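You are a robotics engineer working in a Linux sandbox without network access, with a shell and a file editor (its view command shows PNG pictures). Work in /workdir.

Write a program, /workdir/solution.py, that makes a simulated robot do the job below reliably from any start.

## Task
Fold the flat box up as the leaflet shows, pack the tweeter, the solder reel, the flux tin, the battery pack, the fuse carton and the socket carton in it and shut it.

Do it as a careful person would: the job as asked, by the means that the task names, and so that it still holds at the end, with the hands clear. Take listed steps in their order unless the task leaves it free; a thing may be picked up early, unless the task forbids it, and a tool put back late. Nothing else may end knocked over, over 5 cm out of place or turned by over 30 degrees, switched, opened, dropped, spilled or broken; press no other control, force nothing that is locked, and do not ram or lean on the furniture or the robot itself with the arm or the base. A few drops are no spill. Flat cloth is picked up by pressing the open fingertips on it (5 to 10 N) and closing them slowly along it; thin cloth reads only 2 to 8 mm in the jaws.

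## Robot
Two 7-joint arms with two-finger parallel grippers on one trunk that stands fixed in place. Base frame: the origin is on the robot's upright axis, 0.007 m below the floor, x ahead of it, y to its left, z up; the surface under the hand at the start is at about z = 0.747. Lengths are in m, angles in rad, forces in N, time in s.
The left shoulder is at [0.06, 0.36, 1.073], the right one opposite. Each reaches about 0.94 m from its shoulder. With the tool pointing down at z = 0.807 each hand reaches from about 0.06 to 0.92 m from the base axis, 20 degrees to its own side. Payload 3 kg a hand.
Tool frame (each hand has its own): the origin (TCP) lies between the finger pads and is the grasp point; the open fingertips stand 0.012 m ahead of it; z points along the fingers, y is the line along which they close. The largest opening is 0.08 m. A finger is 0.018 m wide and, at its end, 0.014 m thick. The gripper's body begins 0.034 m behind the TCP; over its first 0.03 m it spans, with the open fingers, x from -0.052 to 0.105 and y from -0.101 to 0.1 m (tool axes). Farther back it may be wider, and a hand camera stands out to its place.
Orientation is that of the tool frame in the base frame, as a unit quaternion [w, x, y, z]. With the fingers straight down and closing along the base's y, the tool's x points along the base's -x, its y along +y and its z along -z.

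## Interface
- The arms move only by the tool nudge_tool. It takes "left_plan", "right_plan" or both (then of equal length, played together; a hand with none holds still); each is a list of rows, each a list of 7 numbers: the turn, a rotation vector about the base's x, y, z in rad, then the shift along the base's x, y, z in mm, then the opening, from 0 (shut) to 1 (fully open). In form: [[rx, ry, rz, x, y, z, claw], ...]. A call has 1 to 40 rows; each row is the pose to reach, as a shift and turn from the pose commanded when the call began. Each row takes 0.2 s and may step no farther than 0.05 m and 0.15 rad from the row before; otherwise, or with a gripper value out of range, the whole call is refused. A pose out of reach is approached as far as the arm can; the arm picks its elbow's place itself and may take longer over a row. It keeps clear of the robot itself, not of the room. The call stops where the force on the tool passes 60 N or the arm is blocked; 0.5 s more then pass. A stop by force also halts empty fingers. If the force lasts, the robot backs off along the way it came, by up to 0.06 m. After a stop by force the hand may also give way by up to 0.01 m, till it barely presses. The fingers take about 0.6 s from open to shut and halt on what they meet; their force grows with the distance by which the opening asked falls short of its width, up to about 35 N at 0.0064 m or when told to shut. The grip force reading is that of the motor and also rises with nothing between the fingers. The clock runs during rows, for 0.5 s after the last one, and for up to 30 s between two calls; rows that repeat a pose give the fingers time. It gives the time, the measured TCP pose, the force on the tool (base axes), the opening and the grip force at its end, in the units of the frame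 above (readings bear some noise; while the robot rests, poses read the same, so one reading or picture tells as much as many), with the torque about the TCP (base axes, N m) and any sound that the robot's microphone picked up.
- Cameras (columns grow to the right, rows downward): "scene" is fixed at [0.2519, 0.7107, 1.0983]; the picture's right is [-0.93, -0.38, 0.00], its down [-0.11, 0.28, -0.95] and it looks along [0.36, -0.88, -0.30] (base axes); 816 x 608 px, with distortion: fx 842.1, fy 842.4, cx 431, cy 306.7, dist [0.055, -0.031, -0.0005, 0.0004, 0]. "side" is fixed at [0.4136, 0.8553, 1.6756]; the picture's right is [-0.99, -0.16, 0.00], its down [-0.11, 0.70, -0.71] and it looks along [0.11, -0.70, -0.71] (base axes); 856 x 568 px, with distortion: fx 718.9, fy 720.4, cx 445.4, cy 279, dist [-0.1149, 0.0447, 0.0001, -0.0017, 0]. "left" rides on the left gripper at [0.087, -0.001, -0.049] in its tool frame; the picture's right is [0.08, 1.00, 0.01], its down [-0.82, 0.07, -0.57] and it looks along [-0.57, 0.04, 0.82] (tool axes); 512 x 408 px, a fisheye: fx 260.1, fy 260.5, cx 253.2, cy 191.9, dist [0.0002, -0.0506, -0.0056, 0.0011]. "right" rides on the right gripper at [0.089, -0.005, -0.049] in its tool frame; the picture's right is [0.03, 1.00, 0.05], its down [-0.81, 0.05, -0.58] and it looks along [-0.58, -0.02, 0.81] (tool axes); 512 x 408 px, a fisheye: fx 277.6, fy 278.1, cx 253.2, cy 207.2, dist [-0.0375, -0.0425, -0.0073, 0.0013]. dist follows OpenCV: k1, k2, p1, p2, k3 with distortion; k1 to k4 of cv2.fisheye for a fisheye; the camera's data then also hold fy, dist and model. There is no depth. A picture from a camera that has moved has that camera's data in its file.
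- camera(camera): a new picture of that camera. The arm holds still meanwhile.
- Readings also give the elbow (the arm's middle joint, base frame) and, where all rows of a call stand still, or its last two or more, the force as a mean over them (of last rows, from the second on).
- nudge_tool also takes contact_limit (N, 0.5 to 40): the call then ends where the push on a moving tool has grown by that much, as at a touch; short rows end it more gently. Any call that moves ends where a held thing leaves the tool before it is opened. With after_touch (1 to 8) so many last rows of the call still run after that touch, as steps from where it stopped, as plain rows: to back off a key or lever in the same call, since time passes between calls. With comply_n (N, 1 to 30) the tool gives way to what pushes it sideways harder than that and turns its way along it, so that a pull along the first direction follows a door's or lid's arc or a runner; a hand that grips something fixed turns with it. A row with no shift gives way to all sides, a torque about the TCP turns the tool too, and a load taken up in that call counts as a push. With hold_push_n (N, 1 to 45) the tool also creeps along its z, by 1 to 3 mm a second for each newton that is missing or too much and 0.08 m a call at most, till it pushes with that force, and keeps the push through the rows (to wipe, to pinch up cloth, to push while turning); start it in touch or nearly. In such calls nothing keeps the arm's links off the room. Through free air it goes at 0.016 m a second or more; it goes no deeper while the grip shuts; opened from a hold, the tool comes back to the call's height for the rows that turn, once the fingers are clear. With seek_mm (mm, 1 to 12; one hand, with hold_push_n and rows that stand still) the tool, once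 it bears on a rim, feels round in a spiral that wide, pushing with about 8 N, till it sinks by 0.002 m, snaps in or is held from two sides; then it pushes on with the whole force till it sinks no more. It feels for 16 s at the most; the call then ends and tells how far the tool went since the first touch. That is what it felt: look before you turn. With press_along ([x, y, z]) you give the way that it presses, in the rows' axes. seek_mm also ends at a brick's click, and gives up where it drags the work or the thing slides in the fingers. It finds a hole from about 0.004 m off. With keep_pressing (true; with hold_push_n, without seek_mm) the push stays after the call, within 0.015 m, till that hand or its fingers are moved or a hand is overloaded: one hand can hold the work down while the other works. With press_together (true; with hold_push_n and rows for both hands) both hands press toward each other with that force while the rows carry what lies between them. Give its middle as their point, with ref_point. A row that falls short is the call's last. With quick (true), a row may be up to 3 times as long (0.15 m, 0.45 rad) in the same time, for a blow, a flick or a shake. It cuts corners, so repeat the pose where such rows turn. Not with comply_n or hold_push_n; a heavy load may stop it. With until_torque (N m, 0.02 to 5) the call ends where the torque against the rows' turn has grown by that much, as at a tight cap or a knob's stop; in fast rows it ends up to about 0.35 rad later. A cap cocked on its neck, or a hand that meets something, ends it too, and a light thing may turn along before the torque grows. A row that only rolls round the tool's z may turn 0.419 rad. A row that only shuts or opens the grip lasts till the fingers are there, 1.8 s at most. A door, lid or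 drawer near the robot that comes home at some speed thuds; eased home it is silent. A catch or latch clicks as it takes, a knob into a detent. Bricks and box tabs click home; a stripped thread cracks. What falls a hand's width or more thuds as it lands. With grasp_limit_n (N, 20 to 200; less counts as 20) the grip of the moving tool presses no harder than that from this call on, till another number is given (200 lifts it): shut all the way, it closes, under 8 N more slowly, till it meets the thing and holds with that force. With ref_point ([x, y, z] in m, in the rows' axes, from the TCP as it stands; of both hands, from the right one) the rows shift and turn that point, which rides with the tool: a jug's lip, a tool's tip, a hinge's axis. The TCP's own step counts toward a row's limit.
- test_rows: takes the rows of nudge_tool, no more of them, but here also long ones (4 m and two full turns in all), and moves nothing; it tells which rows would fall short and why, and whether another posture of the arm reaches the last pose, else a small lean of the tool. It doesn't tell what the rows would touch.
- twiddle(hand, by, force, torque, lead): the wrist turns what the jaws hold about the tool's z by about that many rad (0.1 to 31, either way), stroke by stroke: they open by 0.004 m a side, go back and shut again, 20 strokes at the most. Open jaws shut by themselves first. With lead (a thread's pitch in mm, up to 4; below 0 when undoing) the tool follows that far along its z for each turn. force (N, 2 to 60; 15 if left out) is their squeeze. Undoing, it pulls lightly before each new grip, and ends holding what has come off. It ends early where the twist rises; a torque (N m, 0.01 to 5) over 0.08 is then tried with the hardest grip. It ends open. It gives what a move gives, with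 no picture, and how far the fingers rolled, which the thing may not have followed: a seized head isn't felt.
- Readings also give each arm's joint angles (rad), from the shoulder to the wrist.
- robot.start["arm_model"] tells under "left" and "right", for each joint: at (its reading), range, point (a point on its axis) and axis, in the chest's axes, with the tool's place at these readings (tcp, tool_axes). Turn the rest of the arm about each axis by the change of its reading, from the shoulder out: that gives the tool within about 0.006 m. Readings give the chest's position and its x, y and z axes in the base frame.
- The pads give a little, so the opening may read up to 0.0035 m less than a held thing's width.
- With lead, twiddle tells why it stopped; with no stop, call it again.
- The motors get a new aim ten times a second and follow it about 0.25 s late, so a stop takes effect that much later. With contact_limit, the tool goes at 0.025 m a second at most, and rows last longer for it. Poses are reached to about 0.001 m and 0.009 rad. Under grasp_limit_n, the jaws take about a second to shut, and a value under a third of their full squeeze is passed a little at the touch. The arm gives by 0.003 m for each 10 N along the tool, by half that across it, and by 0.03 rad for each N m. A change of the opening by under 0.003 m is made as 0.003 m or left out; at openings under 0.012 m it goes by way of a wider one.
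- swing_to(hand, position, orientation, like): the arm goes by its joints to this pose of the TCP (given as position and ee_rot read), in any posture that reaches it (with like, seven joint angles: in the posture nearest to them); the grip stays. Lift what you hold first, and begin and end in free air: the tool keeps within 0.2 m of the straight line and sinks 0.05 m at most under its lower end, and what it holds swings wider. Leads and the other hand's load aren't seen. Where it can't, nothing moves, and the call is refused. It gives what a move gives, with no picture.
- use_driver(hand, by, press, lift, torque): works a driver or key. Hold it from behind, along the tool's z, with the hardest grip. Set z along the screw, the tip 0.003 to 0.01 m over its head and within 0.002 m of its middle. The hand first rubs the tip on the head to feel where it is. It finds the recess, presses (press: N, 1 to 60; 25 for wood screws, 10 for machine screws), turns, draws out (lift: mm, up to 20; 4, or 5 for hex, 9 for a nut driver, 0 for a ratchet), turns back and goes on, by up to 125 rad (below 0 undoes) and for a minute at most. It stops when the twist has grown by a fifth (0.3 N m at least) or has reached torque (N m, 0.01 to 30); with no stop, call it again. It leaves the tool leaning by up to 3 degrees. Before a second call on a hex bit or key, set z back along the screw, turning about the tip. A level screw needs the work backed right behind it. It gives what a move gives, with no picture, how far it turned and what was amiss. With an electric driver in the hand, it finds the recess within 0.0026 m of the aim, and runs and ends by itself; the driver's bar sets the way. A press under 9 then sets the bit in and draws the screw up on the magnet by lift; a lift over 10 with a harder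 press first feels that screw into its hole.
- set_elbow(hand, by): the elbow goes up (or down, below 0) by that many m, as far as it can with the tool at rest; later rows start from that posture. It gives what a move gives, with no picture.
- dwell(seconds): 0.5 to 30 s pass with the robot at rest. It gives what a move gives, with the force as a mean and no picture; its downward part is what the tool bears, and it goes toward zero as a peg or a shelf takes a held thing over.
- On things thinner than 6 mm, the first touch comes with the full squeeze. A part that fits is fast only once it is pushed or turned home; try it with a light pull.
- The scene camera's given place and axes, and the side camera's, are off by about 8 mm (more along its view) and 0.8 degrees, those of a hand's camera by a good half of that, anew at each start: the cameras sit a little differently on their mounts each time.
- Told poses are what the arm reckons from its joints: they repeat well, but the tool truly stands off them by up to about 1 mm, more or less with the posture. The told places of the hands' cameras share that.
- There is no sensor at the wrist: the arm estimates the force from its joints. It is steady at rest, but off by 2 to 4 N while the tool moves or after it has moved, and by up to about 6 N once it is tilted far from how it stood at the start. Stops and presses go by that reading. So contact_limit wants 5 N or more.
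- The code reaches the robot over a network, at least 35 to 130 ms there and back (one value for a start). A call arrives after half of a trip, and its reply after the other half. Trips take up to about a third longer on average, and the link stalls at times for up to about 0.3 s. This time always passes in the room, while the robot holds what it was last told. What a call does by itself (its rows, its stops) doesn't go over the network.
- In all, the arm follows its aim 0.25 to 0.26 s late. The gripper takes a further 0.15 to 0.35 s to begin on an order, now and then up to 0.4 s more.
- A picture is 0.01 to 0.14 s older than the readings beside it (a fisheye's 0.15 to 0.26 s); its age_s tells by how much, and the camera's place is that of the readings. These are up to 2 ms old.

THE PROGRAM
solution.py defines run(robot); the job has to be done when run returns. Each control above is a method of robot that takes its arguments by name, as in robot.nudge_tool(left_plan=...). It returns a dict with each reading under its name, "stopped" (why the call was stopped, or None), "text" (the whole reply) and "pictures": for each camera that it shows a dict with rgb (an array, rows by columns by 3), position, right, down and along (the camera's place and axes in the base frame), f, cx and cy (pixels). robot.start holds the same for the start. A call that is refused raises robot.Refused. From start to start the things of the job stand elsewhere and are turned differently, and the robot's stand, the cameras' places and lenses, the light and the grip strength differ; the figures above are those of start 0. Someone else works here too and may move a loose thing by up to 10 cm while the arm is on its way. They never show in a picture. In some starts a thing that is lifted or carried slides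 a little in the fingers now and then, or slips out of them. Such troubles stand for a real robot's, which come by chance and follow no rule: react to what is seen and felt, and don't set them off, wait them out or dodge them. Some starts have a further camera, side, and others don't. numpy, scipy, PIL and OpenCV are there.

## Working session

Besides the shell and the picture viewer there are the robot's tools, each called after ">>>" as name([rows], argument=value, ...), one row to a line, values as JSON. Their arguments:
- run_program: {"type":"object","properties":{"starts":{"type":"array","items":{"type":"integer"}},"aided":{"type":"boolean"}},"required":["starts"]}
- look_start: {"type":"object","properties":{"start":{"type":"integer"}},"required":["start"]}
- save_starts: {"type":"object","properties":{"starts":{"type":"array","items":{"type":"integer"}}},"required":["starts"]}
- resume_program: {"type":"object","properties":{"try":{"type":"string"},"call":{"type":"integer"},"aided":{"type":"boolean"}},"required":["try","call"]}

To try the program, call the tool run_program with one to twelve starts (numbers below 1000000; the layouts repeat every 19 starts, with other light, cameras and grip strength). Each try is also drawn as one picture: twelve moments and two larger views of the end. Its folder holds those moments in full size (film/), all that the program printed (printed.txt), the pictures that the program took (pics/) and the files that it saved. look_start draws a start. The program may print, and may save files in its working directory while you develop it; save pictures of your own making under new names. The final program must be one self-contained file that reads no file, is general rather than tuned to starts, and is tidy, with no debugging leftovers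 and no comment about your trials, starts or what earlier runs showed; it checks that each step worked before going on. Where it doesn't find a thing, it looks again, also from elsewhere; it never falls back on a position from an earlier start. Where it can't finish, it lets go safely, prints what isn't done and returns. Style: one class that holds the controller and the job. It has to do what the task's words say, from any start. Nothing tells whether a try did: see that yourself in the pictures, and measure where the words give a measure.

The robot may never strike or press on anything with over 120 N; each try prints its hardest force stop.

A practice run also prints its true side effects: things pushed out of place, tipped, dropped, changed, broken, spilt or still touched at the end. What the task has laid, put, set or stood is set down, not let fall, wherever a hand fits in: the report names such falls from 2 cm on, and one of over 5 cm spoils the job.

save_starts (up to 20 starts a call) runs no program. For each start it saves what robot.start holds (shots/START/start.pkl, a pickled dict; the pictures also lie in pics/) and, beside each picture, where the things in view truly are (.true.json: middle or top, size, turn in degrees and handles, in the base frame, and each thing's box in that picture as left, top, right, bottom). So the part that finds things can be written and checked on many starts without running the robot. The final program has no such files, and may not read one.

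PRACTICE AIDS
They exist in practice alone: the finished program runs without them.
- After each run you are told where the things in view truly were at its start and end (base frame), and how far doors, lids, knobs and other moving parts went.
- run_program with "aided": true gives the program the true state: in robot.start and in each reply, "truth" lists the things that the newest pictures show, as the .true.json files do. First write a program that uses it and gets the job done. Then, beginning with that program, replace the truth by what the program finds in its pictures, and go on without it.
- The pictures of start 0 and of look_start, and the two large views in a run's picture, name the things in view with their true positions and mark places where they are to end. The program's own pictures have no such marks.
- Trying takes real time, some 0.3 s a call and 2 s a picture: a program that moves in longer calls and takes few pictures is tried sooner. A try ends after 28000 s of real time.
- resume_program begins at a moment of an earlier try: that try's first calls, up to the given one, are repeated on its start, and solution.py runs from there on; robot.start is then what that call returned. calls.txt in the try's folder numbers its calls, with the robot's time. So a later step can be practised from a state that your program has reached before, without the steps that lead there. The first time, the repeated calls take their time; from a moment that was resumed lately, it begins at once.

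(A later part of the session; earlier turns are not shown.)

>>> run_program(starts=[62,56,25,20,46,32,77,78,79,80,83,84], aided=true)

```text
start 62: the program ran to its end; ended at 3323 s after 1927 calls; force stops 0; side effects: none; picture: runs/134_start62/film.png
truly, at the start (base frame, m): flat box middle [0.532, 0.061, 0.736], turned -176.0 degrees; tweeter middle [0.587, 0.359, 0.745], turned 160.0 degrees; flat box inside top [0.532, 0.059, 0.738], turned -176.0 degrees; solder reel middle [0.679, -0.215, 0.745], turned 140.0 degrees; flux tin middle [0.504, 0.292, 0.744], turned -41.0 degrees; battery pack middle [0.394, -0.275, 0.742], turned -67.0 degrees; fuse carton middle [0.61, 0.291, 0.744], turned -178.0 degrees; socket carton middle [0.552, -0.312, 0.744], turned 127.0 degrees; flat box inner wall middle [0.521, 0.216, 0.736], turned to 0.0 degrees (shut 90.0, open 0.0); flat box wall top middle [0.523, 0.191, 0.736], turned to -0.0 degrees (shut 90.0, open 0.0); flat box front wall middle [0.525, 0.165, 0.736], turned to -0.0 degrees (shut 90.0, open 0.0); flat box left front ear middle [0.643, 0.176, 0.736], turned to -0.0 degrees (shut 90.0, open 0.0); flat box lid middle [0.546, -0.142, 0.736], turned to 0.0 degrees (shut 90.0, open 0.0); flat box lid flap middle [0.553, -0.236, 0.736], turned to 0.0 degrees (shut 90.0, open 0.0); flat box left lid wing middle [0.655, -0.137, 0.736], turned to 0.0 degrees (shut 90.0, open 0.0); flat box back wall middle [0.539, -0.043, 0.736], turned to -0.0 degrees (shut 90.0, open 0.0)
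truly, at the end (base frame, m): flat box middle [0.295, 0.263, 0.736], turned -136.0 degrees; tweeter middle [0.331, 0.229, 0.748], turned -160.0 degrees; flat box inside top [0.296, 0.262, 0.738], turned -136.0 degrees; solder reel middle [0.368, 0.264, 0.748], turned 131.0 degrees; flux tin middle [0.289, 0.197, 0.747], turned 40.0 degrees; battery pack middle [0.289, 0.278, 0.745], turned 40.0 degrees; fuse carton middle [0.242, 0.244, 0.747], turned -140.0 degrees; socket carton middle [0.334, 0.315, 0.747], turned -139.0 degrees; flat box lid flap middle [0.478, 0.071, 0.812], turned to 88.7 degrees (shut 90.0, open 0.0); flat box left lid wing middle [0.505, 0.191, 0.784], turned to 52.1 degrees (shut 90.0, open 0.0); flat box lid middle [0.432, 0.119, 0.77], turned to 7.2 degrees (shut 90.0, open 0.0); flat box left back ear middle [0.401, 0.256, 0.759], turned to 91.2 degrees (shut 90.0, open 0.0); flat box back wall middle [0.367, 0.188, 0.741], turned to 11.8 degrees (shut 90.0, open 0.0); flat box right lid wing middle [0.356, 0.048, 0.783], turned to 45.0 degrees (shut 90.0, open 0.0); flat box right back ear middle [0.297, 0.158, 0.759], turned to 92.4 degrees (shut 90.0, open 0.0); flat box left side middle [0.365, 0.33, 0.759], turned to 89.1 degrees (shut 90.0, open 0.0)
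truly, parts that move: flat box inner wall turns from 90 (shut) to 0 (open) degrees: 0 at the start, 0 to 109.1 on the way, 94 at the end; flat box wall top turns from 90 (shut) to 0 (open) degrees: -0 at the start, -0 to 98.4 on the way, 85.1 at the end; flat box front wall turns from 90 (shut) to 0 (open) degrees: -0 at the start, -0 to 94.6 on the way, 89.4 at the end; flat box left front ear turns from 90 (shut) to 0 (open) degrees: -0 at the start, -5.9 to 139.3 on the way, 89.6 at the end; flat box lid turns from 90 (shut) to 0 (open) degrees: 0 at the start, -0.1 to 31.2 on the way, 7.2 at the end; flat box lid flap turns from 90 (shut) to 0 (open) degrees: 0 at the start, 0 to 160.5 on the way, 88.7 at the end; flat box left lid wing turns from 90 (shut) to 0 (open) degrees: 0 at the start, 0 to 100.7 on the way, 52.1 at the end; flat box back wall turns from 90 (shut) to 0 (open) degrees: -0 at the start, -0.1 to 65.3 on the way, 11.8 at the end
[ 307.  -520.   734.8  180. ] [419.   30.  734.8 180. ]
Setback in shutting the lid: the box is not where it was
Setback in shutting the lid: the box is not where it was
Setback in shutting the lid: the box is not where it was
Setback in shutting the lid: the box is not where it was
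Setback in shutting the lid: the box is not where it was
shutting the lid

start 56: the program ran to its end; ended at 4300 s after 2150 calls; force stops 0; side effects: none; picture: runs/134_start56/film.png
truly, at the start (base frame, m): flat box middle [0.567, 0.058, 0.739], turned 137.0 degrees; tweeter middle [0.49, 0.313, 0.748], turned 67.0 degrees; flat box inside top [0.566, 0.057, 0.74], turned 137.0 degrees; solder reel middle [0.658, -0.327, 0.747], turned -33.0 degrees; flux tin middle [0.739, -0.335, 0.746], turned -22.0 degrees; battery pack middle [0.755, 0.306, 0.745], turned -126.0 degrees; fuse carton middle [0.659, 0.33, 0.746], turned 45.0 degrees; socket carton middle [0.495, -0.378, 0.748], turned 42.0 degrees; blue jack plug middle [0.565, 0.419, 0.744], turned 172.0 degrees; flat box right front ear middle [0.552, 0.217, 0.739], turned to -0.0 degrees (shut 90.0, open 0.0); flat box inner wall middle [0.673, 0.172, 0.739], turned to -0.0 degrees (shut 90.0, open 0.0); flat box wall top middle [0.656, 0.153, 0.739], turned to -0.0 degrees (shut 90.0, open 0.0); flat box front wall middle [0.638, 0.134, 0.739], turned to -0.0 degrees (shut 90.0, open 0.0); green jack plug middle [0.522, 0.509, 0.744], turned 177.0 degrees; flat box right side middle [0.48, 0.139, 0.739], turned to 0.0 degrees (shut 90.0, open 0.0); yellow jack plug middle [0.403, 0.431, 0.744], turned 157.0 degrees
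truly, at the end (base frame, m): flat box middle [0.559, 0.029, 0.739], turned -175.0 degrees; tweeter middle [0.556, 0.041, 0.751], turned 68.0 degrees; flat box inside top [0.559, 0.027, 0.74], turned -175.0 degrees; solder reel middle [0.606, 0.049, 0.75], turned -51.0 degrees; flux tin middle [0.505, 0.045, 0.749], turned 16.0 degrees; battery pack middle [0.547, 0.085, 0.748], turned -175.0 degrees; fuse carton middle [0.491, 0.079, 0.749], turned 5.0 degrees; socket carton middle [0.609, 0.088, 0.751], turned 5.0 degrees; flat box lid flap middle [0.577, -0.183, 0.866], turned to 103.9 degrees (shut 90.0, open 0.0); flat box right lid wing middle [0.469, -0.151, 0.811], turned to 43.0 degrees (shut 90.0, open 0.0); flat box lid middle [0.574, -0.148, 0.801], turned to 41.1 degrees (shut 90.0, open 0.0); flat box wall top middle [0.552, 0.107, 0.784], turned to 85.4 degrees (shut 90.0, open 0.0); flat box left lid wing middle [0.675, -0.131, 0.812], turned to 55.2 degrees (shut 90.0, open 0.0); flat box front wall middle [0.551, 0.111, 0.761], turned to 89.4 degrees (shut 90.0, open 0.0); flat box inner wall middle [0.552, 0.103, 0.762], turned to 93.7 degrees (shut 90.0, open 0.0); flat box right front ear middle [0.484, 0.101, 0.762], turned to 89.6 degrees (shut 90.0, open 0.0)
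truly, parts that move: flat box right front ear turns from 90 (shut) to 0 (open) degrees: -0 at the start, -5.1 to 140.5 on the way, 89.6 at the end; flat box inner wall turns from 90 (shut) to 0 (open) degrees: -0 at the start, -0 to 109.6 on the way, 93.7 at the end; flat box wall top turns from 90 (shut) to 0 (open) degrees: -0 at the start, -0 to 98.6 on the way, 85.4 at the end; flat box front wall turns from 90 (shut) to 0 (open) degrees: -0 at the start, -0.1 to 93.3 on the way, 89.4 at the end; flat box right side turns from 90 (shut) to 0 (open) degrees: 0 at the start, 0 to 139.8 on the way, 89.1 at the end; flat box left lid wing turns from 90 (shut) to 0 (open) degrees: 0 at the start, 0 to 105.3 on the way, 55.2 at the end; flat box lid flap turns from 90 (shut) to 0 (open) degrees: 0 at the start, -0.3 to 172 on the way, 103.9 at the end; flat box lid turns from 90 (shut) to 0 (open) degrees: -0 at the start, -0.1 to 98.6 on the way, 41.1 at the end
[ 470.  -667.8  737.4  185. ] [509.   30.  737.4 185. ]
Setback in packing the fuse carton: the carton was missed
Setback in shutting the lid: the box is not where it was
Setback in moving the box within reach: the front wall was missed
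Setback in moving the box within reach: the box is not where it was
Setback in moving the box within reach: the front wall was missed
Setback in moving the box within reach: the box is not where it was
Setback in moving the box within reach: the front wall was missed
Setback in moving the box within reach: the box is not where it was
moving the box within reach

start 25: the program ran to its end; ended at 2708 s after 1467 calls; force stops 0; side effects: none; picture: runs/134_start25/film.png
truly, at the start (base frame, m): flat box middle [0.477, -0.091, 0.751], turned 160.0 degrees; tweeter middle [0.518, -0.49, 0.761], turned -19.0 degrees; flat box inside top [0.476, -0.092, 0.753], turned 160.0 degrees; solder reel middle [0.521, 0.14, 0.759], turned 51.0 degrees; flux tin middle [0.355, -0.452, 0.758], turned -35.0 degrees; battery pack middle [0.656, 0.144, 0.758], turned -45.0 degrees; fuse carton middle [0.471, 0.292, 0.759], turned -41.0 degrees; socket carton middle [0.631, -0.309, 0.76], turned 160.0 degrees; flat box left lid wing middle [0.508, -0.322, 0.751], turned to 0.0 degrees (shut 90.0, open 0.0); flat box left back ear middle [0.552, -0.229, 0.751], turned to 0.0 degrees (shut 90.0, open 0.0); flat box lid middle [0.406, -0.281, 0.751], turned to -0.0 degrees (shut 90.0, open 0.0); flat box back wall middle [0.441, -0.188, 0.751], turned to -0.0 degrees (shut 90.0, open 0.0); flat box left side middle [0.588, -0.132, 0.751], turned to 0.0 degrees (shut 90.0, open 0.0); flat box lid flap middle [0.374, -0.37, 0.751], turned to 0.0 degrees (shut 90.0, open 0.0); flat box inner wall middle [0.53, 0.055, 0.751], turned to 0.0 degrees (shut 90.0, open 0.0); flat box wall top middle [0.522, 0.032, 0.751], turned to -0.0 degrees (shut 90.0, open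 0.0)
truly, at the end (base frame, m): flat box middle [0.487, -0.052, 0.751], turned 174.0 degrees; tweeter middle [0.482, -0.098, 0.764], turned 23.0 degrees; flat box inside top [0.487, -0.053, 0.753], turned 174.0 degrees; solder reel middle [0.542, -0.073, 0.762], turned 47.0 degrees; flux tin middle [0.43, -0.063, 0.761], turned 8.0 degrees; battery pack middle [0.489, -0.033, 0.761], turned -8.0 degrees; fuse carton middle [0.431, -0.022, 0.762], turned -8.0 degrees; socket carton middle [0.551, -0.037, 0.763], turned 171.0 degrees; flat box lid flap middle [0.476, -0.16, 0.918], turned to 94.7 degrees (shut 90.0, open 0.0); flat box left lid wing middle [0.582, -0.189, 0.846], turned to -6.0 degrees (shut 90.0, open 0.0); flat box lid middle [0.474, -0.176, 0.843], turned to 69.1 degrees (shut 90.0, open 0.0); flat box right lid wing middle [0.365, -0.167, 0.846], turned to -5.8 degrees (shut 90.0, open 0.0); flat box wall top middle [0.495, 0.027, 0.796], turned to 86.8 degrees (shut 90.0, open 0.0); flat box left back ear middle [0.55, -0.136, 0.774], turned to 91.6 degrees (shut 90.0, open 0.0); flat box inner wall middle [0.495, 0.023, 0.774], turned to 92.3 degrees (shut 90.0, open 0.0); flat box right back ear middle [0.408, -0.121, 0.774], turned to 92.6 degrees (shut 90.0, open 0.0)
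truly, parts that move: flat box left lid wing turns from 90 (shut) to 0 (open) degrees: 0 at the start, -41.3 to 104.7 on the way, -6 at the end; flat box left back ear turns from 90 (shut) to 0 (open) degrees: 0 at the start, -11.5 to 157.9 on the way, 91.6 at the end; flat box lid turns from 90 (shut) to 0 (open) degrees: -0 at the start, -0.1 to 117.6 on the way, 69.1 at the end; flat box back wall turns from 90 (shut) to 0 (open) degrees: -0 at the start, -0.1 to 83.4 on the way, 19.7 at the end; flat box left side turns from 90 (shut) to 0 (open) degrees: 0 at the start, 0 to 142.3 on the way, 88.9 at the end; flat box lid flap turns from 90 (shut) to 0 (open) degrees: 0 at the start, 0 to 160.7 on the way, 94.7 at the end; flat box inner wall turns from 90 (shut) to 0 (open) degrees: 0 at the start, 0 to 109.4 on the way, 92.3 at the end; flat box wall top turns from 90 (shut) to 0 (open) degrees: -0 at the start, -0 to 98.7 on the way, 86.8 at the end
[ 286.4 -583.6  749.6  176. ] [429.3  30.  749.6 176. ]

start 20: the program ran to its end; ended at 3168 s after 1722 calls; force stops 1, the hardest at 60 N; side effects: none; picture: runs/134_start20/film.png
truly, at the start (base frame, m): flat box middle [0.558, 0.194, 0.75], turned 145.0 degrees; tweeter middle [0.531, -0.247, 0.758], turned -88.0 degrees; flat box inside top [0.557, 0.193, 0.751], turned 145.0 degrees; solder reel middle [0.562, 0.428, 0.758], turned -79.0 degrees; flux tin middle [0.453, -0.296, 0.757], turned -30.0 degrees; battery pack middle [0.378, 0.327, 0.756], turned 62.0 degrees; fuse carton middle [0.639, 0.432, 0.758], turned -68.0 degrees; socket carton middle [0.649, -0.369, 0.758], turned 143.0 degrees; flat box right front ear middle [0.521, 0.35, 0.75], turned to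 -0.0 degrees (shut 90.0, open 0.0); flat box right side middle [0.46, 0.262, 0.75], turned to 0.0 degrees (shut 90.0, open 0.0); flat box front wall middle [0.617, 0.28, 0.75], turned to -0.0 degrees (shut 90.0, open 0.0); flat box wall top middle [0.632, 0.301, 0.75], turned to -0.0 degrees (shut 90.0, open 0.0); flat box inner wall middle [0.646, 0.322, 0.75], turned to 0.0 degrees (shut 90.0, open 0.0); blue jack plug middle [0.513, 0.538, 0.755], turned 147.0 degrees; flat box left lid wing middle [0.53, -0.037, 0.75], turned to 0.0 degrees (shut 90.0, open 0.0); flat box right back ear middle [0.401, 0.177, 0.75], turned to 0.0 degrees (shut 90.0, open 0.0)
truly, at the end (base frame, m): flat box middle [0.567, -0.081, 0.75], turned 180.0 degrees; tweeter middle [0.554, -0.115, 0.761], turned -105.0 degrees; flat box inside top [0.567, -0.082, 0.751], turned 180.0 degrees; solder reel middle [0.611, -0.11, 0.761], turned -122.0 degrees; flux tin middle [0.498, -0.105, 0.76], turned -24.0 degrees; battery pack middle [0.553, -0.054, 0.759], turned -1.0 degrees; fuse carton middle [0.497, -0.051, 0.761], turned 179.0 degrees; socket carton middle [0.622, -0.06, 0.761], turned 178.0 degrees; flat box wall top middle [0.568, -0.002, 0.795], turned to 85.8 degrees (shut 90.0, open 0.0); flat box left front ear middle [0.636, -0.003, 0.773], turned to 89.6 degrees (shut 90.0, open 0.0); flat box front wall middle [0.568, 0.001, 0.772], turned to 89.4 degrees (shut 90.0, open 0.0); flat box inner wall middle [0.568, -0.006, 0.773], turned to 93.2 degrees (shut 90.0, open 0.0); flat box left side middle [0.664, -0.081, 0.772], turned to 89.2 degrees (shut 90.0, open 0.0); flat box right front ear middle [0.5, -0.002, 0.773], turned to 89.6 degrees (shut 90.0, open 0.0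); flat box lid flap middle [0.567, -0.108, 0.915], turned to 91.5 degrees (shut 90.0, open 0.0); flat box lid middle [0.567, -0.157, 0.855], turned to 62.9 degrees (shut 90.0, open 0.0)
truly, parts that move: flat box right front ear turns from 90 (shut) to 0 (open) degrees: -0 at the start, -9.5 to 137.6 on the way, 89.6 at the end; flat box right side turns from 90 (shut) to 0 (open) degrees: 0 at the start, 0 to 141.4 on the way, 89.1 at the end; flat box front wall turns from 90 (shut) to 0 (open) degrees: -0 at the start, -0 to 93.5 on the way, 89.4 at the end; flat box wall top turns from 90 (shut) to 0 (open) degrees: -0 at the start, -0 to 98.9 on the way, 85.8 at the end; flat box inner wall turns from 90 (shut) to 0 (open) degrees: 0 at the start, 0 to 99.1 on the way, 93.2 at the end; flat box left lid wing turns from 90 (shut) to 0 (open) degrees: 0 at the start, -28.8 to 103.1 on the way, -5.9 at the end; flat box right back ear turns from 90 (shut) to 0 (open) degrees: 0 at the start, -9.7 to 160.8 on the way, 93.1 at the end; flat box left front ear turns from 90 (shut) to 0 (open) degrees: -0 at the start, -10.7 to 136.7 on the way, 89.6 at the end
[ 411.5 -494.3  748.6  186. ] [519.6   0.  748.6 186. ]
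Setback in folding the near side: stopped in row 1 (right hand): the force on the tool passed its limit at 60 N (the readings are from after the stop); the commanded pose is now the measured one
Setback in packing the fuse carton: stopped in row 3 (left hand): the held thing left the tool; the commanded pose is now the measured one
shutting the lid

start 46: the program ran to its end; ended at 3666 s after 1943 calls; force stops 0; side effects: none; picture: runs/134_start46/film.png
truly, at the start (base frame, m): flat box middle [0.703, -0.104, 0.742], turned 169.0 degrees; tweeter middle [0.631, 0.235, 0.752], turned 167.0 degrees; flat box inside top [0.703, -0.105, 0.744], turned 169.0 degrees; solder reel middle [0.512, -0.144, 0.75], turned -46.0 degrees; flux tin middle [0.809, 0.163, 0.75], turned -119.0 degrees; battery pack middle [0.541, 0.021, 0.749], turned 165.0 degrees; fuse carton middle [0.91, -0.404, 0.751], turned -100.0 degrees; socket carton middle [0.65, -0.462, 0.751], turned -39.0 degrees; flat box right front ear middle [0.606, 0.023, 0.742], turned to -0.0 degrees (shut 90.0, open 0.0); flat box right side middle [0.586, -0.082, 0.742], turned to 0.0 degrees (shut 90.0, open 0.0); flat box inner wall middle [0.732, 0.049, 0.742], turned to 0.0 degrees (shut 90.0, open 0.0); flat box wall top middle [0.727, 0.024, 0.742], turned to -0.0 degrees (shut 90.0, open 0.0); flat box front wall middle [0.722, -0.001, 0.742], turned to -0.0 degrees (shut 90.0, open 0.0); flat box right lid wing middle [0.558, -0.287, 0.742], turned to 0.0 degrees (shut 90.0, open 0.0); flat box right back ear middle [0.567, -0.184, 0.742], turned to 0.0 degrees (shut 90.0, open 0.0); flat box lid middle [0.666, -0.304, 0.742], turned to 0.0 degrees (shut 90.0,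 open 0.0)
truly, at the end (base frame, m): flat box middle [0.549, 0.02, 0.742], turned 174.0 degrees; tweeter middle [0.552, 0.023, 0.755], turned -176.0 degrees; flat box inside top [0.549, 0.018, 0.744], turned 174.0 degrees; solder reel middle [0.6, 0.03, 0.753], turned -85.0 degrees; flux tin middle [0.505, 0.048, 0.753], turned -107.0 degrees; battery pack middle [0.548, 0.078, 0.752], turned 174.0 degrees; fuse carton middle [0.493, 0.085, 0.754], turned -6.0 degrees; socket carton middle [0.615, 0.069, 0.754], turned -6.0 degrees; flat box lid flap middle [0.531, -0.147, 0.898], turned to 104.0 degrees (shut 90.0, open 0.0); flat box left lid wing middle [0.634, -0.133, 0.833], turned to 56.8 degrees (shut 90.0, open 0.0); flat box lid middle [0.532, -0.135, 0.825], turned to 50.5 degrees (shut 90.0, open 0.0); flat box wall top middle [0.557, 0.098, 0.788], turned to 83.5 degrees (shut 90.0, open 0.0); flat box inner wall middle [0.557, 0.094, 0.766], turned to 95.5 degrees (shut 90.0, open 0.0); flat box front wall middle [0.557, 0.101, 0.765], turned to 89.4 degrees (shut 90.0, open 0.0); flat box left front ear middle [0.625, 0.091, 0.765], turned to 89.6 degrees (shut 90.0, open 0.0); flat box right front ear middle [0.489, 0.105, 0.765], turned to 89.6 degrees (shut 90.0, open 0.0)
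truly, parts that move: flat box right front ear turns from 90 (shut) to 0 (open) degrees: -0 at the start, -11.4 to 140.8 on the way, 89.6 at the end; flat box right side turns from 90 (shut) to 0 (open) degrees: 0 at the start, 0 to 142.1 on the way, 89.1 at the end; flat box inner wall turns from 90 (shut) to 0 (open) degrees: 0 at the start, 0 to 109.4 on the way, 95.5 at the end; flat box wall top turns from 90 (shut) to 0 (open) degrees: -0 at the start, -0.1 to 98.9 on the way, 83.5 at the end; flat box front wall turns from 90 (shut) to 0 (open) degrees: -0 at the start, -0 to 93.5 on the way, 89.4 at the end; flat box right lid wing turns from 90 (shut) to 0 (open) degrees: 0 at the start, 0 to 114.1 on the way, 51.3 at the end; flat box right back ear turns from 90 (shut) to 0 (open) degrees: 0 at the start, -11.6 to 160.4 on the way, 92.3 at the end; flat box lid turns from 90 (shut) to 0 (open) degrees: 0 at the start, 0 to 98.1 on the way, 50.5 at the end
[ 426.7 -641.5  741.2  176. ] [560.9  20.  741.2 176. ]
Carrying the solder reel: stopped in row 7 (right hand): the held thing left the tool; the commanded pose is now the measured one
Setback in shutting the lid: the box is not where it was
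Setback in moving the box within reach: the front wall was missed

start 32: the program ran to its end; ended at 3293 s after 1710 calls; force stops 0; side effects: none; picture: runs/134_start32/film.png
truly, at the start (base frame, m): flat box middle [0.555, 0.038, 0.732], turned -12.0 degrees; tweeter middle [0.694, -0.28, 0.742], turned 163.0 degrees; flat box inside top [0.555, 0.04, 0.733], turned -12.0 degrees; solder reel middle [0.801, 0.329, 0.741], turned -79.0 degrees; flux tin middle [0.443, 0.279, 0.74], turned 2.0 degrees; battery pack middle [0.509, 0.425, 0.739], turned 175.0 degrees; fuse carton middle [0.558, -0.331, 0.74], turned 123.0 degrees; socket carton middle [0.635, -0.415, 0.741], turned 57.0 degrees; flat box back wall middle [0.577, 0.14, 0.732], turned to -0.0 degrees (shut 90.0, open 0.0); flat box lid middle [0.597, 0.237, 0.732], turned to 0.0 degrees (shut 90.0, open 0.0); flat box left back ear middle [0.46, 0.165, 0.732], turned to 0.0 degrees (shut 90.0, open 0.0); flat box left lid wing middle [0.491, 0.263, 0.732], turned to 0.0 degrees (shut 90.0, open 0.0); flat box lid flap middle [0.617, 0.33, 0.732], turned to 0.0 degrees (shut 90.0, open 0.0); flat box left side middle [0.438, 0.063, 0.732], turned to 0.0 degrees (shut 90.0, open 0.0); flat box right lid wing middle [0.705, 0.218, 0.732], turned to 0.0 degrees (shut 90.0, open 0.0); flat box right back ear middle [0.693, 0.115, 0.732], turned to 0.0 degrees (shut 90.0, open 0.0)
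truly, at the end (base frame, m): flat box middle [0.568, -0.089, 0.732], turned 9.0 degrees; tweeter middle [0.562, -0.046, 0.745], turned 158.0 degrees; flat box inside top [0.568, -0.088, 0.733], turned 9.0 degrees; solder reel middle [0.609, -0.039, 0.744], turned -13.0 degrees; flux tin middle [0.511, -0.056, 0.743], turned -19.0 degrees; battery pack middle [0.569, -0.111, 0.742], turned -170.0 degrees; fuse carton middle [0.512, -0.122, 0.743], turned -171.0 degrees; socket carton middle [0.628, -0.103, 0.744], turned 10.0 degrees; flat box lid middle [0.567, -0.084, 0.776], turned to 90.6 degrees (shut 90.0, open 0.0); flat box wall top middle [0.58, -0.167, 0.777], turned to 87.0 degrees (shut 90.0, open 0.0); flat box lid flap middle [0.578, -0.158, 0.757], turned to 95.3 degrees (shut 90.0, open 0.0); flat box inner wall middle [0.579, -0.163, 0.755], turned to 92.1 degrees (shut 90.0, open 0.0); flat box front wall middle [0.58, -0.17, 0.755], turned to 89.3 degrees (shut 90.0, open 0.0); flat box right lid wing middle [0.659, -0.073, 0.759], turned to 87.5 degrees (shut 90.0, open 0.0); flat box left lid wing middle [0.476, -0.101, 0.759], turned to 87.4 degrees (shut 90.0, open 0.0); flat box right front ear middle [0.647, -0.157, 0.755], turned to 89.6 degrees (shut 90.0, open 0.0)
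truly, parts that move: flat box back wall turns from 90 (shut) to 0 (open) degrees: -0 at the start, -0.1 to 88.7 on the way, 88.6 at the end; flat box lid turns from 90 (shut) to 0 (open) degrees: 0 at the start, -0.1 to 90.6 on the way, 90.6 at the end; flat box left back ear turns from 90 (shut) to 0 (open) degrees: 0 at the start, -17.1 to 158.7 on the way, 91.8 at the end; flat box left lid wing turns from 90 (shut) to 0 (open) degrees: 0 at the start, 0 to 98.9 on the way, 87.4 at the end; flat box lid flap turns from 90 (shut) to 0 (open) degrees: 0 at the start, -3.7 to 161.8 on the way, 95.3 at the end; flat box left side turns from 90 (shut) to 0 (open) degrees: 0 at the start, 0 to 143.7 on the way, 89.1 at the end; flat box right lid wing turns from 90 (shut) to 0 (open) degrees: 0 at the start, 0 to 108.7 on the way, 87.5 at the end; flat box right back ear turns from 90 (shut) to 0 (open) degrees: 0 at the start, -16.2 to 157.6 on the way, 89.5 at the end
[ 468.7 -540.6  730.7  186. ] [509.3 -90.  730.7 366. ]
Carrying the socket carton: stopped in row 6 (right hand): the force on the tool changed by as much as was asked; the commanded pose now lies on the row's line, as far along as the tool got
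Carrying the socket carton: stopped in row 6 (right hand): the force on the tool changed by as much as was asked; the commanded pose now lies on the row's line, as far along as the tool got

start 77: the program ran to its end; ended at 2246 s after 1290 calls; force stops 0; side effects: none; picture: runs/134_start77/film.png
truly, at the start (base frame, m): flat box middle [0.558, 0.194, 0.75], turned 145.0 degrees; tweeter middle [0.531, -0.247, 0.758], turned -88.0 degrees; flat box inside top [0.557, 0.193, 0.751], turned 145.0 degrees; solder reel middle [0.562, 0.428, 0.758], turned -79.0 degrees; flux tin middle [0.453, -0.296, 0.757], turned -30.0 degrees; battery pack middle [0.378, 0.327, 0.756], turned 62.0 degrees; fuse carton middle [0.639, 0.432, 0.758], turned -68.0 degrees; socket carton middle [0.649, -0.369, 0.758], turned 143.0 degrees; flat box wall top middle [0.632, 0.301, 0.75], turned to -0.0 degrees (shut 90.0, open 0.0); flat box front wall middle [0.617, 0.28, 0.75], turned to -0.0 degrees (shut 90.0, open 0.0); flat box inner wall middle [0.646, 0.322, 0.75], turned to 0.0 degrees (shut 90.0, open 0.0); flat box right front ear middle [0.521, 0.35, 0.75], turned to -0.0 degrees (shut 90.0, open 0.0); flat box lid flap middle [0.388, -0.051, 0.75], turned to 0.0 degrees (shut 90.0, open 0.0); flat box right side middle [0.46, 0.262, 0.75], turned to 0.0 degrees (shut 90.0, open 0.0); flat box lid middle [0.442, 0.027, 0.75], turned to -0.0 degrees (shut 90.0, open 0.0); flat box left front ear middle [0.717, 0.214, 0.75], turned to -0.0 degrees (shut 90.0, open 0.0)
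truly, at the end (base frame, m): flat box middle [0.561, 0.031, 0.75], turned -173.0 degrees; tweeter middle [0.566, -0.009, 0.761], turned -94.0 degrees; flat box inside top [0.561, 0.029, 0.751], turned -173.0 degrees; solder reel middle [0.613, -0.001, 0.761], turned -116.0 degrees; flux tin middle [0.515, -0.012, 0.76], turned 4.0 degrees; battery pack middle [0.556, 0.053, 0.759], turned 6.0 degrees; fuse carton middle [0.503, 0.047, 0.761], turned -174.0 degrees; socket carton middle [0.614, 0.061, 0.761], turned -173.0 degrees; flat box lid middle [0.561, 0.027, 0.794], turned to 89.8 degrees (shut 90.0, open 0.0); flat box wall top middle [0.552, 0.109, 0.795], turned to 86.6 degrees (shut 90.0, open 0.0); flat box lid flap middle [0.553, 0.1, 0.775], turned to 95.6 degrees (shut 90.0, open 0.0); flat box inner wall middle [0.552, 0.105, 0.773], turned to 92.5 degrees (shut 90.0, open 0.0); flat box front wall middle [0.551, 0.112, 0.772], turned to 89.3 degrees (shut 90.0, open 0.0); flat box right lid wing middle [0.469, 0.019, 0.777], turned to 87.4 degrees (shut 90.0, open 0.0); flat box left lid wing middle [0.653, 0.04, 0.777], turned to 87.5 degrees (shut 90.0, open 0.0); flat box right front ear middle [0.484, 0.101, 0.773], turned to 89.6 degrees (shut 90.0, open 0.0)
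truly, parts that move: flat box wall top turns from 90 (shut) to 0 (open) degrees: -0 at the start, -0 to 98.3 on the way, 86.6 at the end; flat box front wall turns from 90 (shut) to 0 (open) degrees: -0 at the start, -0 to 93.5 on the way, 89.3 at the end; flat box inner wall turns from 90 (shut) to 0 (open) degrees: 0 at the start, 0 to 110.6 on the way, 92.5 at the end; flat box right front ear turns from 90 (shut) to 0 (open) degrees: -0 at the start, -22 to 139.1 on the way, 89.6 at the end; flat box lid flap turns from 90 (shut) to 0 (open) degrees: 0 at the start, 0 to 162.2 on the way, 95.6 at the end; flat box right side turns from 90 (shut) to 0 (open) degrees: 0 at the start, 0 to 145.8 on the way, 89.1 at the end; flat box lid turns from 90 (shut) to 0 (open) degrees: -0 at the start, -0.1 to 89.8 on the way, 89.8 at the end; flat box left front ear turns from 90 (shut) to 0 (open) degrees: -0 at the start, -17.7 to 138.6 on the way, 89.6 at the end
[ 411.5 -494.3  747.9  186. ] [468.4  30.  747.9 186. ]
Carrying the solder reel: stopped in row 6 (left hand): the force on the tool changed by as much as was asked; the commanded pose now lies on the row's line, as far along as the tool got
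Setback in folding the flap: it found no way there; nothing moved

start 78: the program ran to its end; ended at 2213 s after 1217 calls; force stops 0; side effects: none; picture: runs/134_start78/film.png
truly, at the start (base frame, m): flat box middle [0.519, -0.024, 0.74], turned -169.0 degrees; tweeter middle [0.42, 0.284, 0.749], turned -144.0 degrees; flat box inside top [0.519, -0.026, 0.741], turned -169.0 degrees; solder reel middle [0.726, 0.275, 0.748], turned -28.0 degrees; flux tin middle [0.607, 0.236, 0.747], turned -136.0 degrees; battery pack middle [0.564, -0.469, 0.746], turned -157.0 degrees; fuse carton middle [0.742, -0.352, 0.747], turned 104.0 degrees; socket carton middle [0.7, -0.452, 0.748], turned 146.0 degrees; flat box left front ear middle [0.616, 0.103, 0.74], turned to -0.0 degrees (shut 90.0, open 0.0); leaflet middle [0.895, 0.091, 0.871], turned -92.0 degrees; flat box lid flap middle [0.574, -0.317, 0.74], turned to 0.0 degrees (shut 90.0, open 0.0); flat box inner wall middle [0.49, 0.129, 0.74], turned to 0.0 degrees (shut 90.0, open 0.0); flat box lid middle [0.557, -0.224, 0.74], turned to 0.0 degrees (shut 90.0, open 0.0); flat box wall top middle [0.495, 0.104, 0.74], turned to -0.0 degrees (shut 90.0, open 0.0); flat box left side middle [0.636, -0.002, 0.74], turned to 0.0 degrees (shut 90.0, open 0.0); flat box front wall middle [0.5, 0.079, 0.74], turned to -0.0 degrees (shut 90.0, open 0.0)
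truly, at the end (base frame, m): flat box middle [0.568, 0.038, 0.74], turned -163.0 degrees; tweeter middle [0.579, -0.003, 0.752], turned -117.0 degrees; flat box inside top [0.569, 0.037, 0.741], turned -163.0 degrees; solder reel middle [0.626, 0.013, 0.751], turned -36.0 degrees; flux tin middle [0.53, -0.015, 0.75], turned -62.0 degrees; fuse carton middle [0.505, 0.044, 0.75], turned -164.0 degrees; socket carton middle [0.613, 0.076, 0.751], turned -164.0 degrees; flat box lid middle [0.57, 0.032, 0.784], turned to 92.3 degrees (shut 90.0, open 0.0); flat box wall top middle [0.546, 0.113, 0.785], turned to 86.9 degrees (shut 90.0, open 0.0); flat box lid flap middle [0.549, 0.104, 0.765], turned to 93.5 degrees (shut 90.0, open 0.0); flat box inner wall middle [0.547, 0.11, 0.763], turned to 92.2 degrees (shut 90.0, open 0.0); flat box front wall middle [0.545, 0.117, 0.762], turned to 89.3 degrees (shut 90.0, open 0.0); flat box left lid wing middle [0.658, 0.061, 0.766], turned to 87.5 degrees (shut 90.0, open 0.0); flat box right lid wing middle [0.48, 0.009, 0.766], turned to 87.5 degrees (shut 90.0, open 0.0); flat box left front ear middle [0.612, 0.133, 0.763], turned to 89.6 degrees (shut 90.0, open 0.0); flat box right front ear middle [0.481, 0.094, 0.763], turned to 89.6 degrees (shut 90.0, open 0.0)
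truly, parts that move: flat box left front ear turns from 90 (shut) to 0 (open) degrees: -0 at the start, -11.7 to 136.7 on the way, 89.6 at the end; flat box lid flap turns from 90 (shut) to 0 (open) degrees: 0 at the start, 0 to 159 on the way, 93.5 at the end; flat box inner wall turns from 90 (shut) to 0 (open) degrees: 0 at the start, 0 to 109.1 on the way, 92.2 at the end; flat box lid turns from 90 (shut) to 0 (open) degrees: 0 at the start, -0.3 to 92.3 on the way, 92.3 at the end; flat box wall top turns from 90 (shut) to 0 (open) degrees: -0 at the start, -0.1 to 98.5 on the way, 86.9 at the end; flat box left side turns from 90 (shut) to 0 (open) degrees: 0 at the start, 0 to 142.2 on the way, 89.2 at the end; flat box front wall turns from 90 (shut) to 0 (open) degrees: -0 at the start, -0 to 93.5 on the way, 89.3 at the end; flat box right lid wing turns from 90 (shut) to 0 (open) degrees: 0 at the start, 0 to 115.8 on the way, 87.5 at the end
[ 412.  -598.9  738.5  182. ] [502.   30.  738.5 182. ]

start 79: the program ran to its end; ended at 4209 s after 2266 calls; force stops 0; side effects: none; picture: runs/134_start79/film.png
truly, at the start (base frame, m): flat box middle [0.514, 0.082, 0.746], turned 175.0 degrees; tweeter middle [0.592, 0.393, 0.756], turned -35.0 degrees; flat box inside top [0.514, 0.08, 0.748], turned 175.0 degrees; solder reel middle [0.49, 0.442, 0.755], turned 116.0 degrees; flux tin middle [0.684, -0.208, 0.753], turned 71.0 degrees; battery pack middle [0.442, 0.356, 0.753], turned 163.0 degrees; fuse carton middle [0.537, -0.282, 0.754], turned 49.0 degrees; socket carton middle [0.517, -0.361, 0.755], turned 120.0 degrees; flat box left lid wing middle [0.605, -0.133, 0.746], turned to 0.0 degrees (shut 90.0,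 open 0.0); flat box lid flap middle [0.488, -0.215, 0.746], turned to 0.0 degrees (shut 90.0, open 0.0); flat box lid middle [0.496, -0.121, 0.746], turned to 0.0 degrees (shut 90.0, open 0.0); flat box left back ear middle [0.624, -0.032, 0.746], turned to 0.0 degrees (shut 90.0, open 0.0); flat box inner wall middle [0.528, 0.237, 0.746], turned to 0.0 degrees (shut 90.0, open 0.0); flat box wall top middle [0.526, 0.211, 0.746], turned to -0.0 degrees (shut 90.0, open 0.0); leaflet middle [0.857, -0.012, 0.878], turned -84.0 degrees; flat box front wall middle [0.524, 0.186, 0.746], turned to -0.0 degrees (shut 90.0, open 0.0)
truly, at the end (base frame, m): flat box middle [0.553, 0.029, 0.746], turned 180.0 degrees; tweeter middle [0.553, -0.015, 0.759], turned -56.0 degrees; flat box inside top [0.553, 0.027, 0.748], turned 180.0 degrees; solder reel middle [0.602, -0.012, 0.758], turned 70.0 degrees; flux tin middle [0.501, -0.013, 0.756], turned 89.0 degrees; battery pack middle [0.552, 0.051, 0.756], turned 179.0 degrees; fuse carton middle [0.491, 0.051, 0.757], turned -1.0 degrees; flat box lid middle [0.553, 0.024, 0.791], turned to 89.6 degrees (shut 90.0, open 0.0); flat box wall top middle [0.554, 0.107, 0.792], turned to 79.4 degrees (shut 90.0, open 0.0); flat box lid flap middle [0.554, 0.099, 0.773], turned to 94.8 degrees (shut 90.0, open 0.0); flat box inner wall middle [0.554, 0.103, 0.771], turned to 99.6 degrees (shut 90.0, open 0.0); flat box front wall middle [0.554, 0.111, 0.769], turned to 89.5 degrees (shut 90.0, open 0.0); flat box left lid wing middle [0.646, 0.026, 0.774], turned to 87.4 degrees (shut 90.0, open 0.0); flat box right lid wing middle [0.46, 0.028, 0.774], turned to 87.4 degrees (shut 90.0, open 0.0); flat box left front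 ear middle [0.622, 0.107, 0.769], turned to 89.6 degrees (shut 90.0, open 0.0); flat box right front ear middle [0.485, 0.108, 0.769], turned to 89.6 degrees (shut 90.0, open 0.0)
truly, parts that move: flat box left lid wing turns from 90 (shut) to 0 (open) degrees: 0 at the start, 0 to 105.2 on the way, 87.4 at the end; flat box lid flap turns from 90 (shut) to 0 (open) degrees: 0 at the start, 0 to 161.1 on the way, 94.8 at the end; flat box lid turns from 90 (shut) to 0 (open) degrees: 0 at the start, -0.1 to 89.6 on the way, 89.6 at the end; flat box left back ear turns from 90 (shut) to 0 (open) degrees: 0 at the start, -21.4 to 158 on the way, 91 at the end; flat box inner wall turns from 90 (shut) to 0 (open) degrees: 0 at the start, 0 to 110.9 on the way, 99.6 at the end; flat box wall top turns from 90 (shut) to 0 (open) degrees: -0 at the start, -0 to 98.1 on the way, 79.4 at the end; flat box front wall turns from 90 (shut) to 0 (open) degrees: -0 at the start, -0 to 93.4 on the way, 89.5 at the end; flat box back wall turns from 90 (shut) to 0 (open) degrees: -0 at the start, -0 to 90.6 on the way, 90.6 at the end
[ 372.2 -529.1  745.   184. ] [445.1  30.  745.  184. ]
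Setback in moving the socket carton aside: the carton was missed

start 80: the program ran to its end; ended at 2815 s after 1500 calls; force stops 0; side effects: none; picture: runs/134_start80/film.png
truly, at the start (base frame, m): flat box middle [0.599, 0.006, 0.748], turned 143.0 degrees; tweeter middle [0.516, -0.364, 0.757], turned -143.0 degrees; flat box inside top [0.598, 0.005, 0.75], turned 143.0 degrees; solder reel middle [0.691, -0.284, 0.757], turned -146.0 degrees; flux tin middle [0.511, 0.28, 0.755], turned 34.0 degrees; battery pack middle [0.456, 0.167, 0.755], turned 127.0 degrees; fuse carton middle [0.423, -0.327, 0.756], turned 179.0 degrees; socket carton middle [0.8, 0.255, 0.757], turned 89.0 degrees; flat box right front ear middle [0.569, 0.164, 0.748], turned to -0.0 degrees (shut 90.0, open 0.0); flat box inner wall middle [0.693, 0.13, 0.748], turned to 0.0 degrees (shut 90.0, open 0.0); flat box wall top middle [0.678, 0.11, 0.748], turned to -0.0 degrees (shut 90.0, open 0.0); flat box right side middle [0.504, 0.079, 0.748], turned to 0.0 degrees (shut 90.0, open 0.0); flat box front wall middle [0.662, 0.089, 0.748], turned to -0.0 degrees (shut 90.0, open 0.0); green jack plug middle [0.566, 0.457, 0.754], turned 176.0 degrees; flat box left lid wing middle [0.561, -0.224, 0.748], turned to 0.0 degrees (shut 90.0, open 0.0); yellow jack plug middle [0.464, 0.454, 0.754], turned -162.0 degrees
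truly, at the end (base frame, m): flat box middle [0.556, 0.034, 0.748], turned 176.0 degrees; tweeter middle [0.554, -0.008, 0.76], turned -146.0 degrees; flat box inside top [0.556, 0.032, 0.75], turned 176.0 degrees; solder reel middle [0.602, -0.007, 0.76], turned 170.0 degrees; flux tin middle [0.504, -0.002, 0.758], turned 76.0 degrees; battery pack middle [0.556, 0.057, 0.758], turned 176.0 degrees; fuse carton middle [0.498, 0.061, 0.759], turned 176.0 degrees; socket carton middle [0.618, 0.054, 0.76], turned 175.0 degrees; flat box lid middle [0.556, 0.029, 0.793], turned to 89.8 degrees (shut 90.0, open 0.0); flat box wall top middle [0.562, 0.112, 0.793], turned to 87.7 degrees (shut 90.0, open 0.0); flat box lid flap middle [0.562, 0.104, 0.774], turned to 93.9 degrees (shut 90.0, open 0.0); flat box inner wall middle [0.562, 0.108, 0.771], turned to 91.4 degrees (shut 90.0, open 0.0); flat box front wall middle [0.563, 0.115, 0.771], turned to 89.3 degrees (shut 90.0, open 0.0); flat box left lid wing middle [0.649, 0.025, 0.775], turned to 87.4 degrees (shut 90.0, open 0.0); flat box right lid wing middle [0.464, 0.039, 0.775], turned to 87.4 degrees (shut 90.0, open 0.0); flat box left front ear middle [0.63, 0.107, 0.771], turned to 89.6 degrees (shut 90.0, open 0.0)
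truly, parts that move: flat box right front ear turns from 90 (shut) to 0 (open) degrees: -0 at the start, -20.6 to 136.8 on the way, 89.6 at the end; flat box inner wall turns from 90 (shut) to 0 (open) degrees: 0 at the start, 0 to 108.6 on the way, 91.4 at the end; flat box wall top turns from 90 (shut) to 0 (open) degrees: -0 at the start, -0 to 98.7 on the way, 87.7 at the end; flat box right side turns from 90 (shut) to 0 (open) degrees: 0 at the start, 0 to 145.3 on the way, 89.1 at the end; flat box front wall turns from 90 (shut) to 0 (open) degrees: -0 at the start, -0 to 93.6 on the way, 89.3 at the end; flat box left lid wing turns from 90 (shut) to 0 (open) degrees: 0 at the start, 0 to 106.3 on the way, 87.4 at the end; flat box lid flap turns from 90 (shut) to 0 (open) degrees: 0 at the start, 0 to 159.6 on the way, 93.9 at the end; flat box lid turns from 90 (shut) to 0 (open) degrees: 0 at the start, -0.1 to 89.8 on the way, 89.8 at the end
[ 301.8 -588.1  747.1  174. ] [526.7  30.  747.1 174. ]
Carrying the tweeter: stopped in row 5 (right hand): the held thing left the tool; the commanded pose is now the measured one

start 83: the program ran to its end; ended at 2443 s after 1352 calls; force stops 0; side effects: none; picture: runs/134_start83/film.png
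truly, at the start (base frame, m): flat box middle [0.509, 0.093, 0.742], turned 161.0 degrees; tweeter middle [0.615, 0.296, 0.752], turned 128.0 degrees; flat box inside top [0.509, 0.092, 0.744], turned 161.0 degrees; solder reel middle [0.612, -0.34, 0.751], turned 142.0 degrees; flux tin middle [0.407, 0.281, 0.749], turned -135.0 degrees; battery pack middle [0.527, -0.405, 0.749], turned 36.0 degrees; fuse carton middle [0.494, -0.335, 0.75], turned -43.0 degrees; socket carton middle [0.591, 0.402, 0.751], turned -24.0 degrees; flat box left lid wing middle [0.544, -0.137, 0.742], turned to 0.0 degrees (shut 90.0, open 0.0); flat box left back ear middle [0.587, -0.044, 0.742], turned to 0.0 degrees (shut 90.0, open 0.0); flat box lid middle [0.442, -0.099, 0.742], turned to -0.0 degrees (shut 90.0, open 0.0); flat box lid flap middle [0.411, -0.188, 0.742], turned to 0.0 degrees (shut 90.0, open 0.0); flat box back wall middle [0.475, -0.005, 0.742], turned to -0.0 degrees (shut 90.0, open 0.0); flat box inner wall middle [0.56, 0.24, 0.742], turned to 0.0 degrees (shut 90.0, open 0.0); flat box wall top middle [0.552, 0.216, 0.742], turned to -0.0 degrees (shut 90.0, open 0.0); flat box left side middle [0.622, 0.054, 0.742], turned to 0.0 degrees (shut 90.0, open 0.0)
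truly, at the end (base frame, m): flat box middle [0.539, 0.031, 0.742], turned -175.0 degrees; tweeter middle [0.546, -0.011, 0.755], turned 147.0 degrees; flat box inside top [0.539, 0.03, 0.744], turned -175.0 degrees; solder reel middle [0.591, -0.003, 0.754], turned 111.0 degrees; flux tin middle [0.493, -0.014, 0.752], turned -87.0 degrees; battery pack middle [0.535, 0.052, 0.752], turned 4.0 degrees; fuse carton middle [0.479, 0.048, 0.753], turned 5.0 degrees; socket carton middle [0.597, 0.058, 0.754], turned 5.0 degrees; flat box lid middle [0.539, 0.026, 0.786], turned to 90.9 degrees (shut 90.0, open 0.0); flat box wall top middle [0.532, 0.109, 0.788], turned to 84.8 degrees (shut 90.0, open 0.0); flat box lid flap middle [0.532, 0.101, 0.766], turned to 94.8 degrees (shut 90.0, open 0.0); flat box inner wall middle [0.532, 0.106, 0.766], turned to 94.2 degrees (shut 90.0, open 0.0); flat box front wall middle [0.531, 0.113, 0.765], turned to 89.4 degrees (shut 90.0, open 0.0); flat box left lid wing middle [0.631, 0.037, 0.769], turned to 87.5 degrees (shut 90.0, open 0.0); flat box right lid wing middle [0.446, 0.021, 0.769], turned to 87.5 degrees (shut 90.0, open 0.0); flat box left front ear middle [0.6, 0.116, 0.765], turned to 89.6 degrees (shut 90.0, open 0.0)
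truly, parts that move: flat box left lid wing turns from 90 (shut) to 0 (open) degrees: 0 at the start, 0 to 103.4 on the way, 87.5 at the end; flat box left back ear turns from 90 (shut) to 0 (open) degrees: 0 at the start, -17.5 to 158.7 on the way, 90.8 at the end; flat box lid turns from 90 (shut) to 0 (open) degrees: -0 at the start, -0 to 90.9 on the way, 90.9 at the end; flat box lid flap turns from 90 (shut) to 0 (open) degrees: 0 at the start, 0 to 161.3 on the way, 94.8 at the end; flat box back wall turns from 90 (shut) to 0 (open) degrees: -0 at the start, -0.1 to 90.1 on the way, 90.1 at the end; flat box inner wall turns from 90 (shut) to 0 (open) degrees: 0 at the start, 0 to 109.2 on the way, 94.2 at the end; flat box wall top turns from 90 (shut) to 0 (open) degrees: -0 at the start, -0 to 98.3 on the way, 84.8 at the end; flat box left side turns from 90 (shut) to 0 (open) degrees: 0 at the start, 0 to 144.4 on the way, 89.2 at the end
[ 356.5 -542.3  741.2  181. ] [458.5  30.  741.2 181. ]
Carrying the tweeter: stopped in row 3 (left hand): the held thing left the tool; the commanded pose is now the measured one

start 84: the program ran to its end; ended at 2987 s after 1542 calls; force stops 0; side effects: sp tweeter on the floor; sp reel on the floor; sp flux on the floor; sp pack on the floor; sp fuses on the floor; sp jacks on the floor; picture: runs/134_start84/film.png
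truly, at the start (base frame, m): flat box middle [0.703, -0.104, 0.742], turned 169.0 degrees; tweeter middle [0.631, 0.235, 0.752], turned 167.0 degrees; flat box inside top [0.703, -0.105, 0.744], turned 169.0 degrees; solder reel middle [0.512, -0.144, 0.75], turned -46.0 degrees; flux tin middle [0.809, 0.163, 0.75], turned -119.0 degrees; battery pack middle [0.541, 0.021, 0.749], turned 165.0 degrees; fuse carton middle [0.91, -0.404, 0.751], turned -100.0 degrees; socket carton middle [0.65, -0.462, 0.751], turned -39.0 degrees; flat box right front ear middle [0.606, 0.023, 0.742], turned to -0.0 degrees (shut 90.0, open 0.0); yellow jack plug middle [0.572, 0.372, 0.748], turned 165.0 degrees; flat box right lid wing middle [0.558, -0.287, 0.742], turned to 0.0 degrees (shut 90.0, open 0.0); flat box inner wall middle [0.732, 0.049, 0.742], turned to 0.0 degrees (shut 90.0, open 0.0); flat box wall top middle [0.727, 0.024, 0.742], turned to -0.0 degrees (shut 90.0, open 0.0); flat box front wall middle [0.722, -0.001, 0.742], turned to -0.0 degrees (shut 90.0, open 0.0); flat box lid flap middle [0.649, -0.397, 0.742], turned to 0.0 degrees (shut 90.0, open 0.0); flat box right side middle [0.586, -0.082, 0.742], turned to 0.0 degrees (shut 90.0, open 0.0)
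truly, at the end (base frame, m): 
truly, parts that move: flat box right front ear turns from 90 (shut) to 0 (open) degrees: -0 at the start, -5.9 to 141.8 on the way, 89.6 at the end; flat box right lid wing turns from 90 (shut) to 0 (open) degrees: 0 at the start, 0 to 92.3 on the way, 47.7 at the end; flat box inner wall turns from 90 (shut) to 0 (open) degrees: 0 at the start, 0 to 100 on the way, 91.2 at the end; flat box wall top turns from 90 (shut) to 0 (open) degrees: -0 at the start, -0 to 98.4 on the way, 87.9 at the end; flat box front wall turns from 90 (shut) to 0 (open) degrees: -0 at the start, -0 to 94.2 on the way, 89.4 at the end; flat box lid flap turns from 90 (shut) to 0 (open) degrees: 0 at the start, 0 to 160.3 on the way, 92.2 at the end; flat box right side turns from 90 (shut) to 0 (open) degrees: 0 at the start, 0 to 139.9 on the way, 89.1 at the end; flat box right back ear turns from 90 (shut) to 0 (open) degrees: 0 at the start, -5.9 to 162.3 on the way, 93.8 at the end
[ 426.7 -641.5  741.1  176. ] [560.9  20.  741.1 176. ]
Setback in shutting the lid: the box is not where it was
Setback in shutting the lid: the box is not where it was
Setback in shutting the lid: the box is not where it was
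Setback in shutting the lid: the box is not where it was
Setback in shutting the lid: the box is not where it was
Setback in shutting the lid: the box is not where it was
shutting the lid
```

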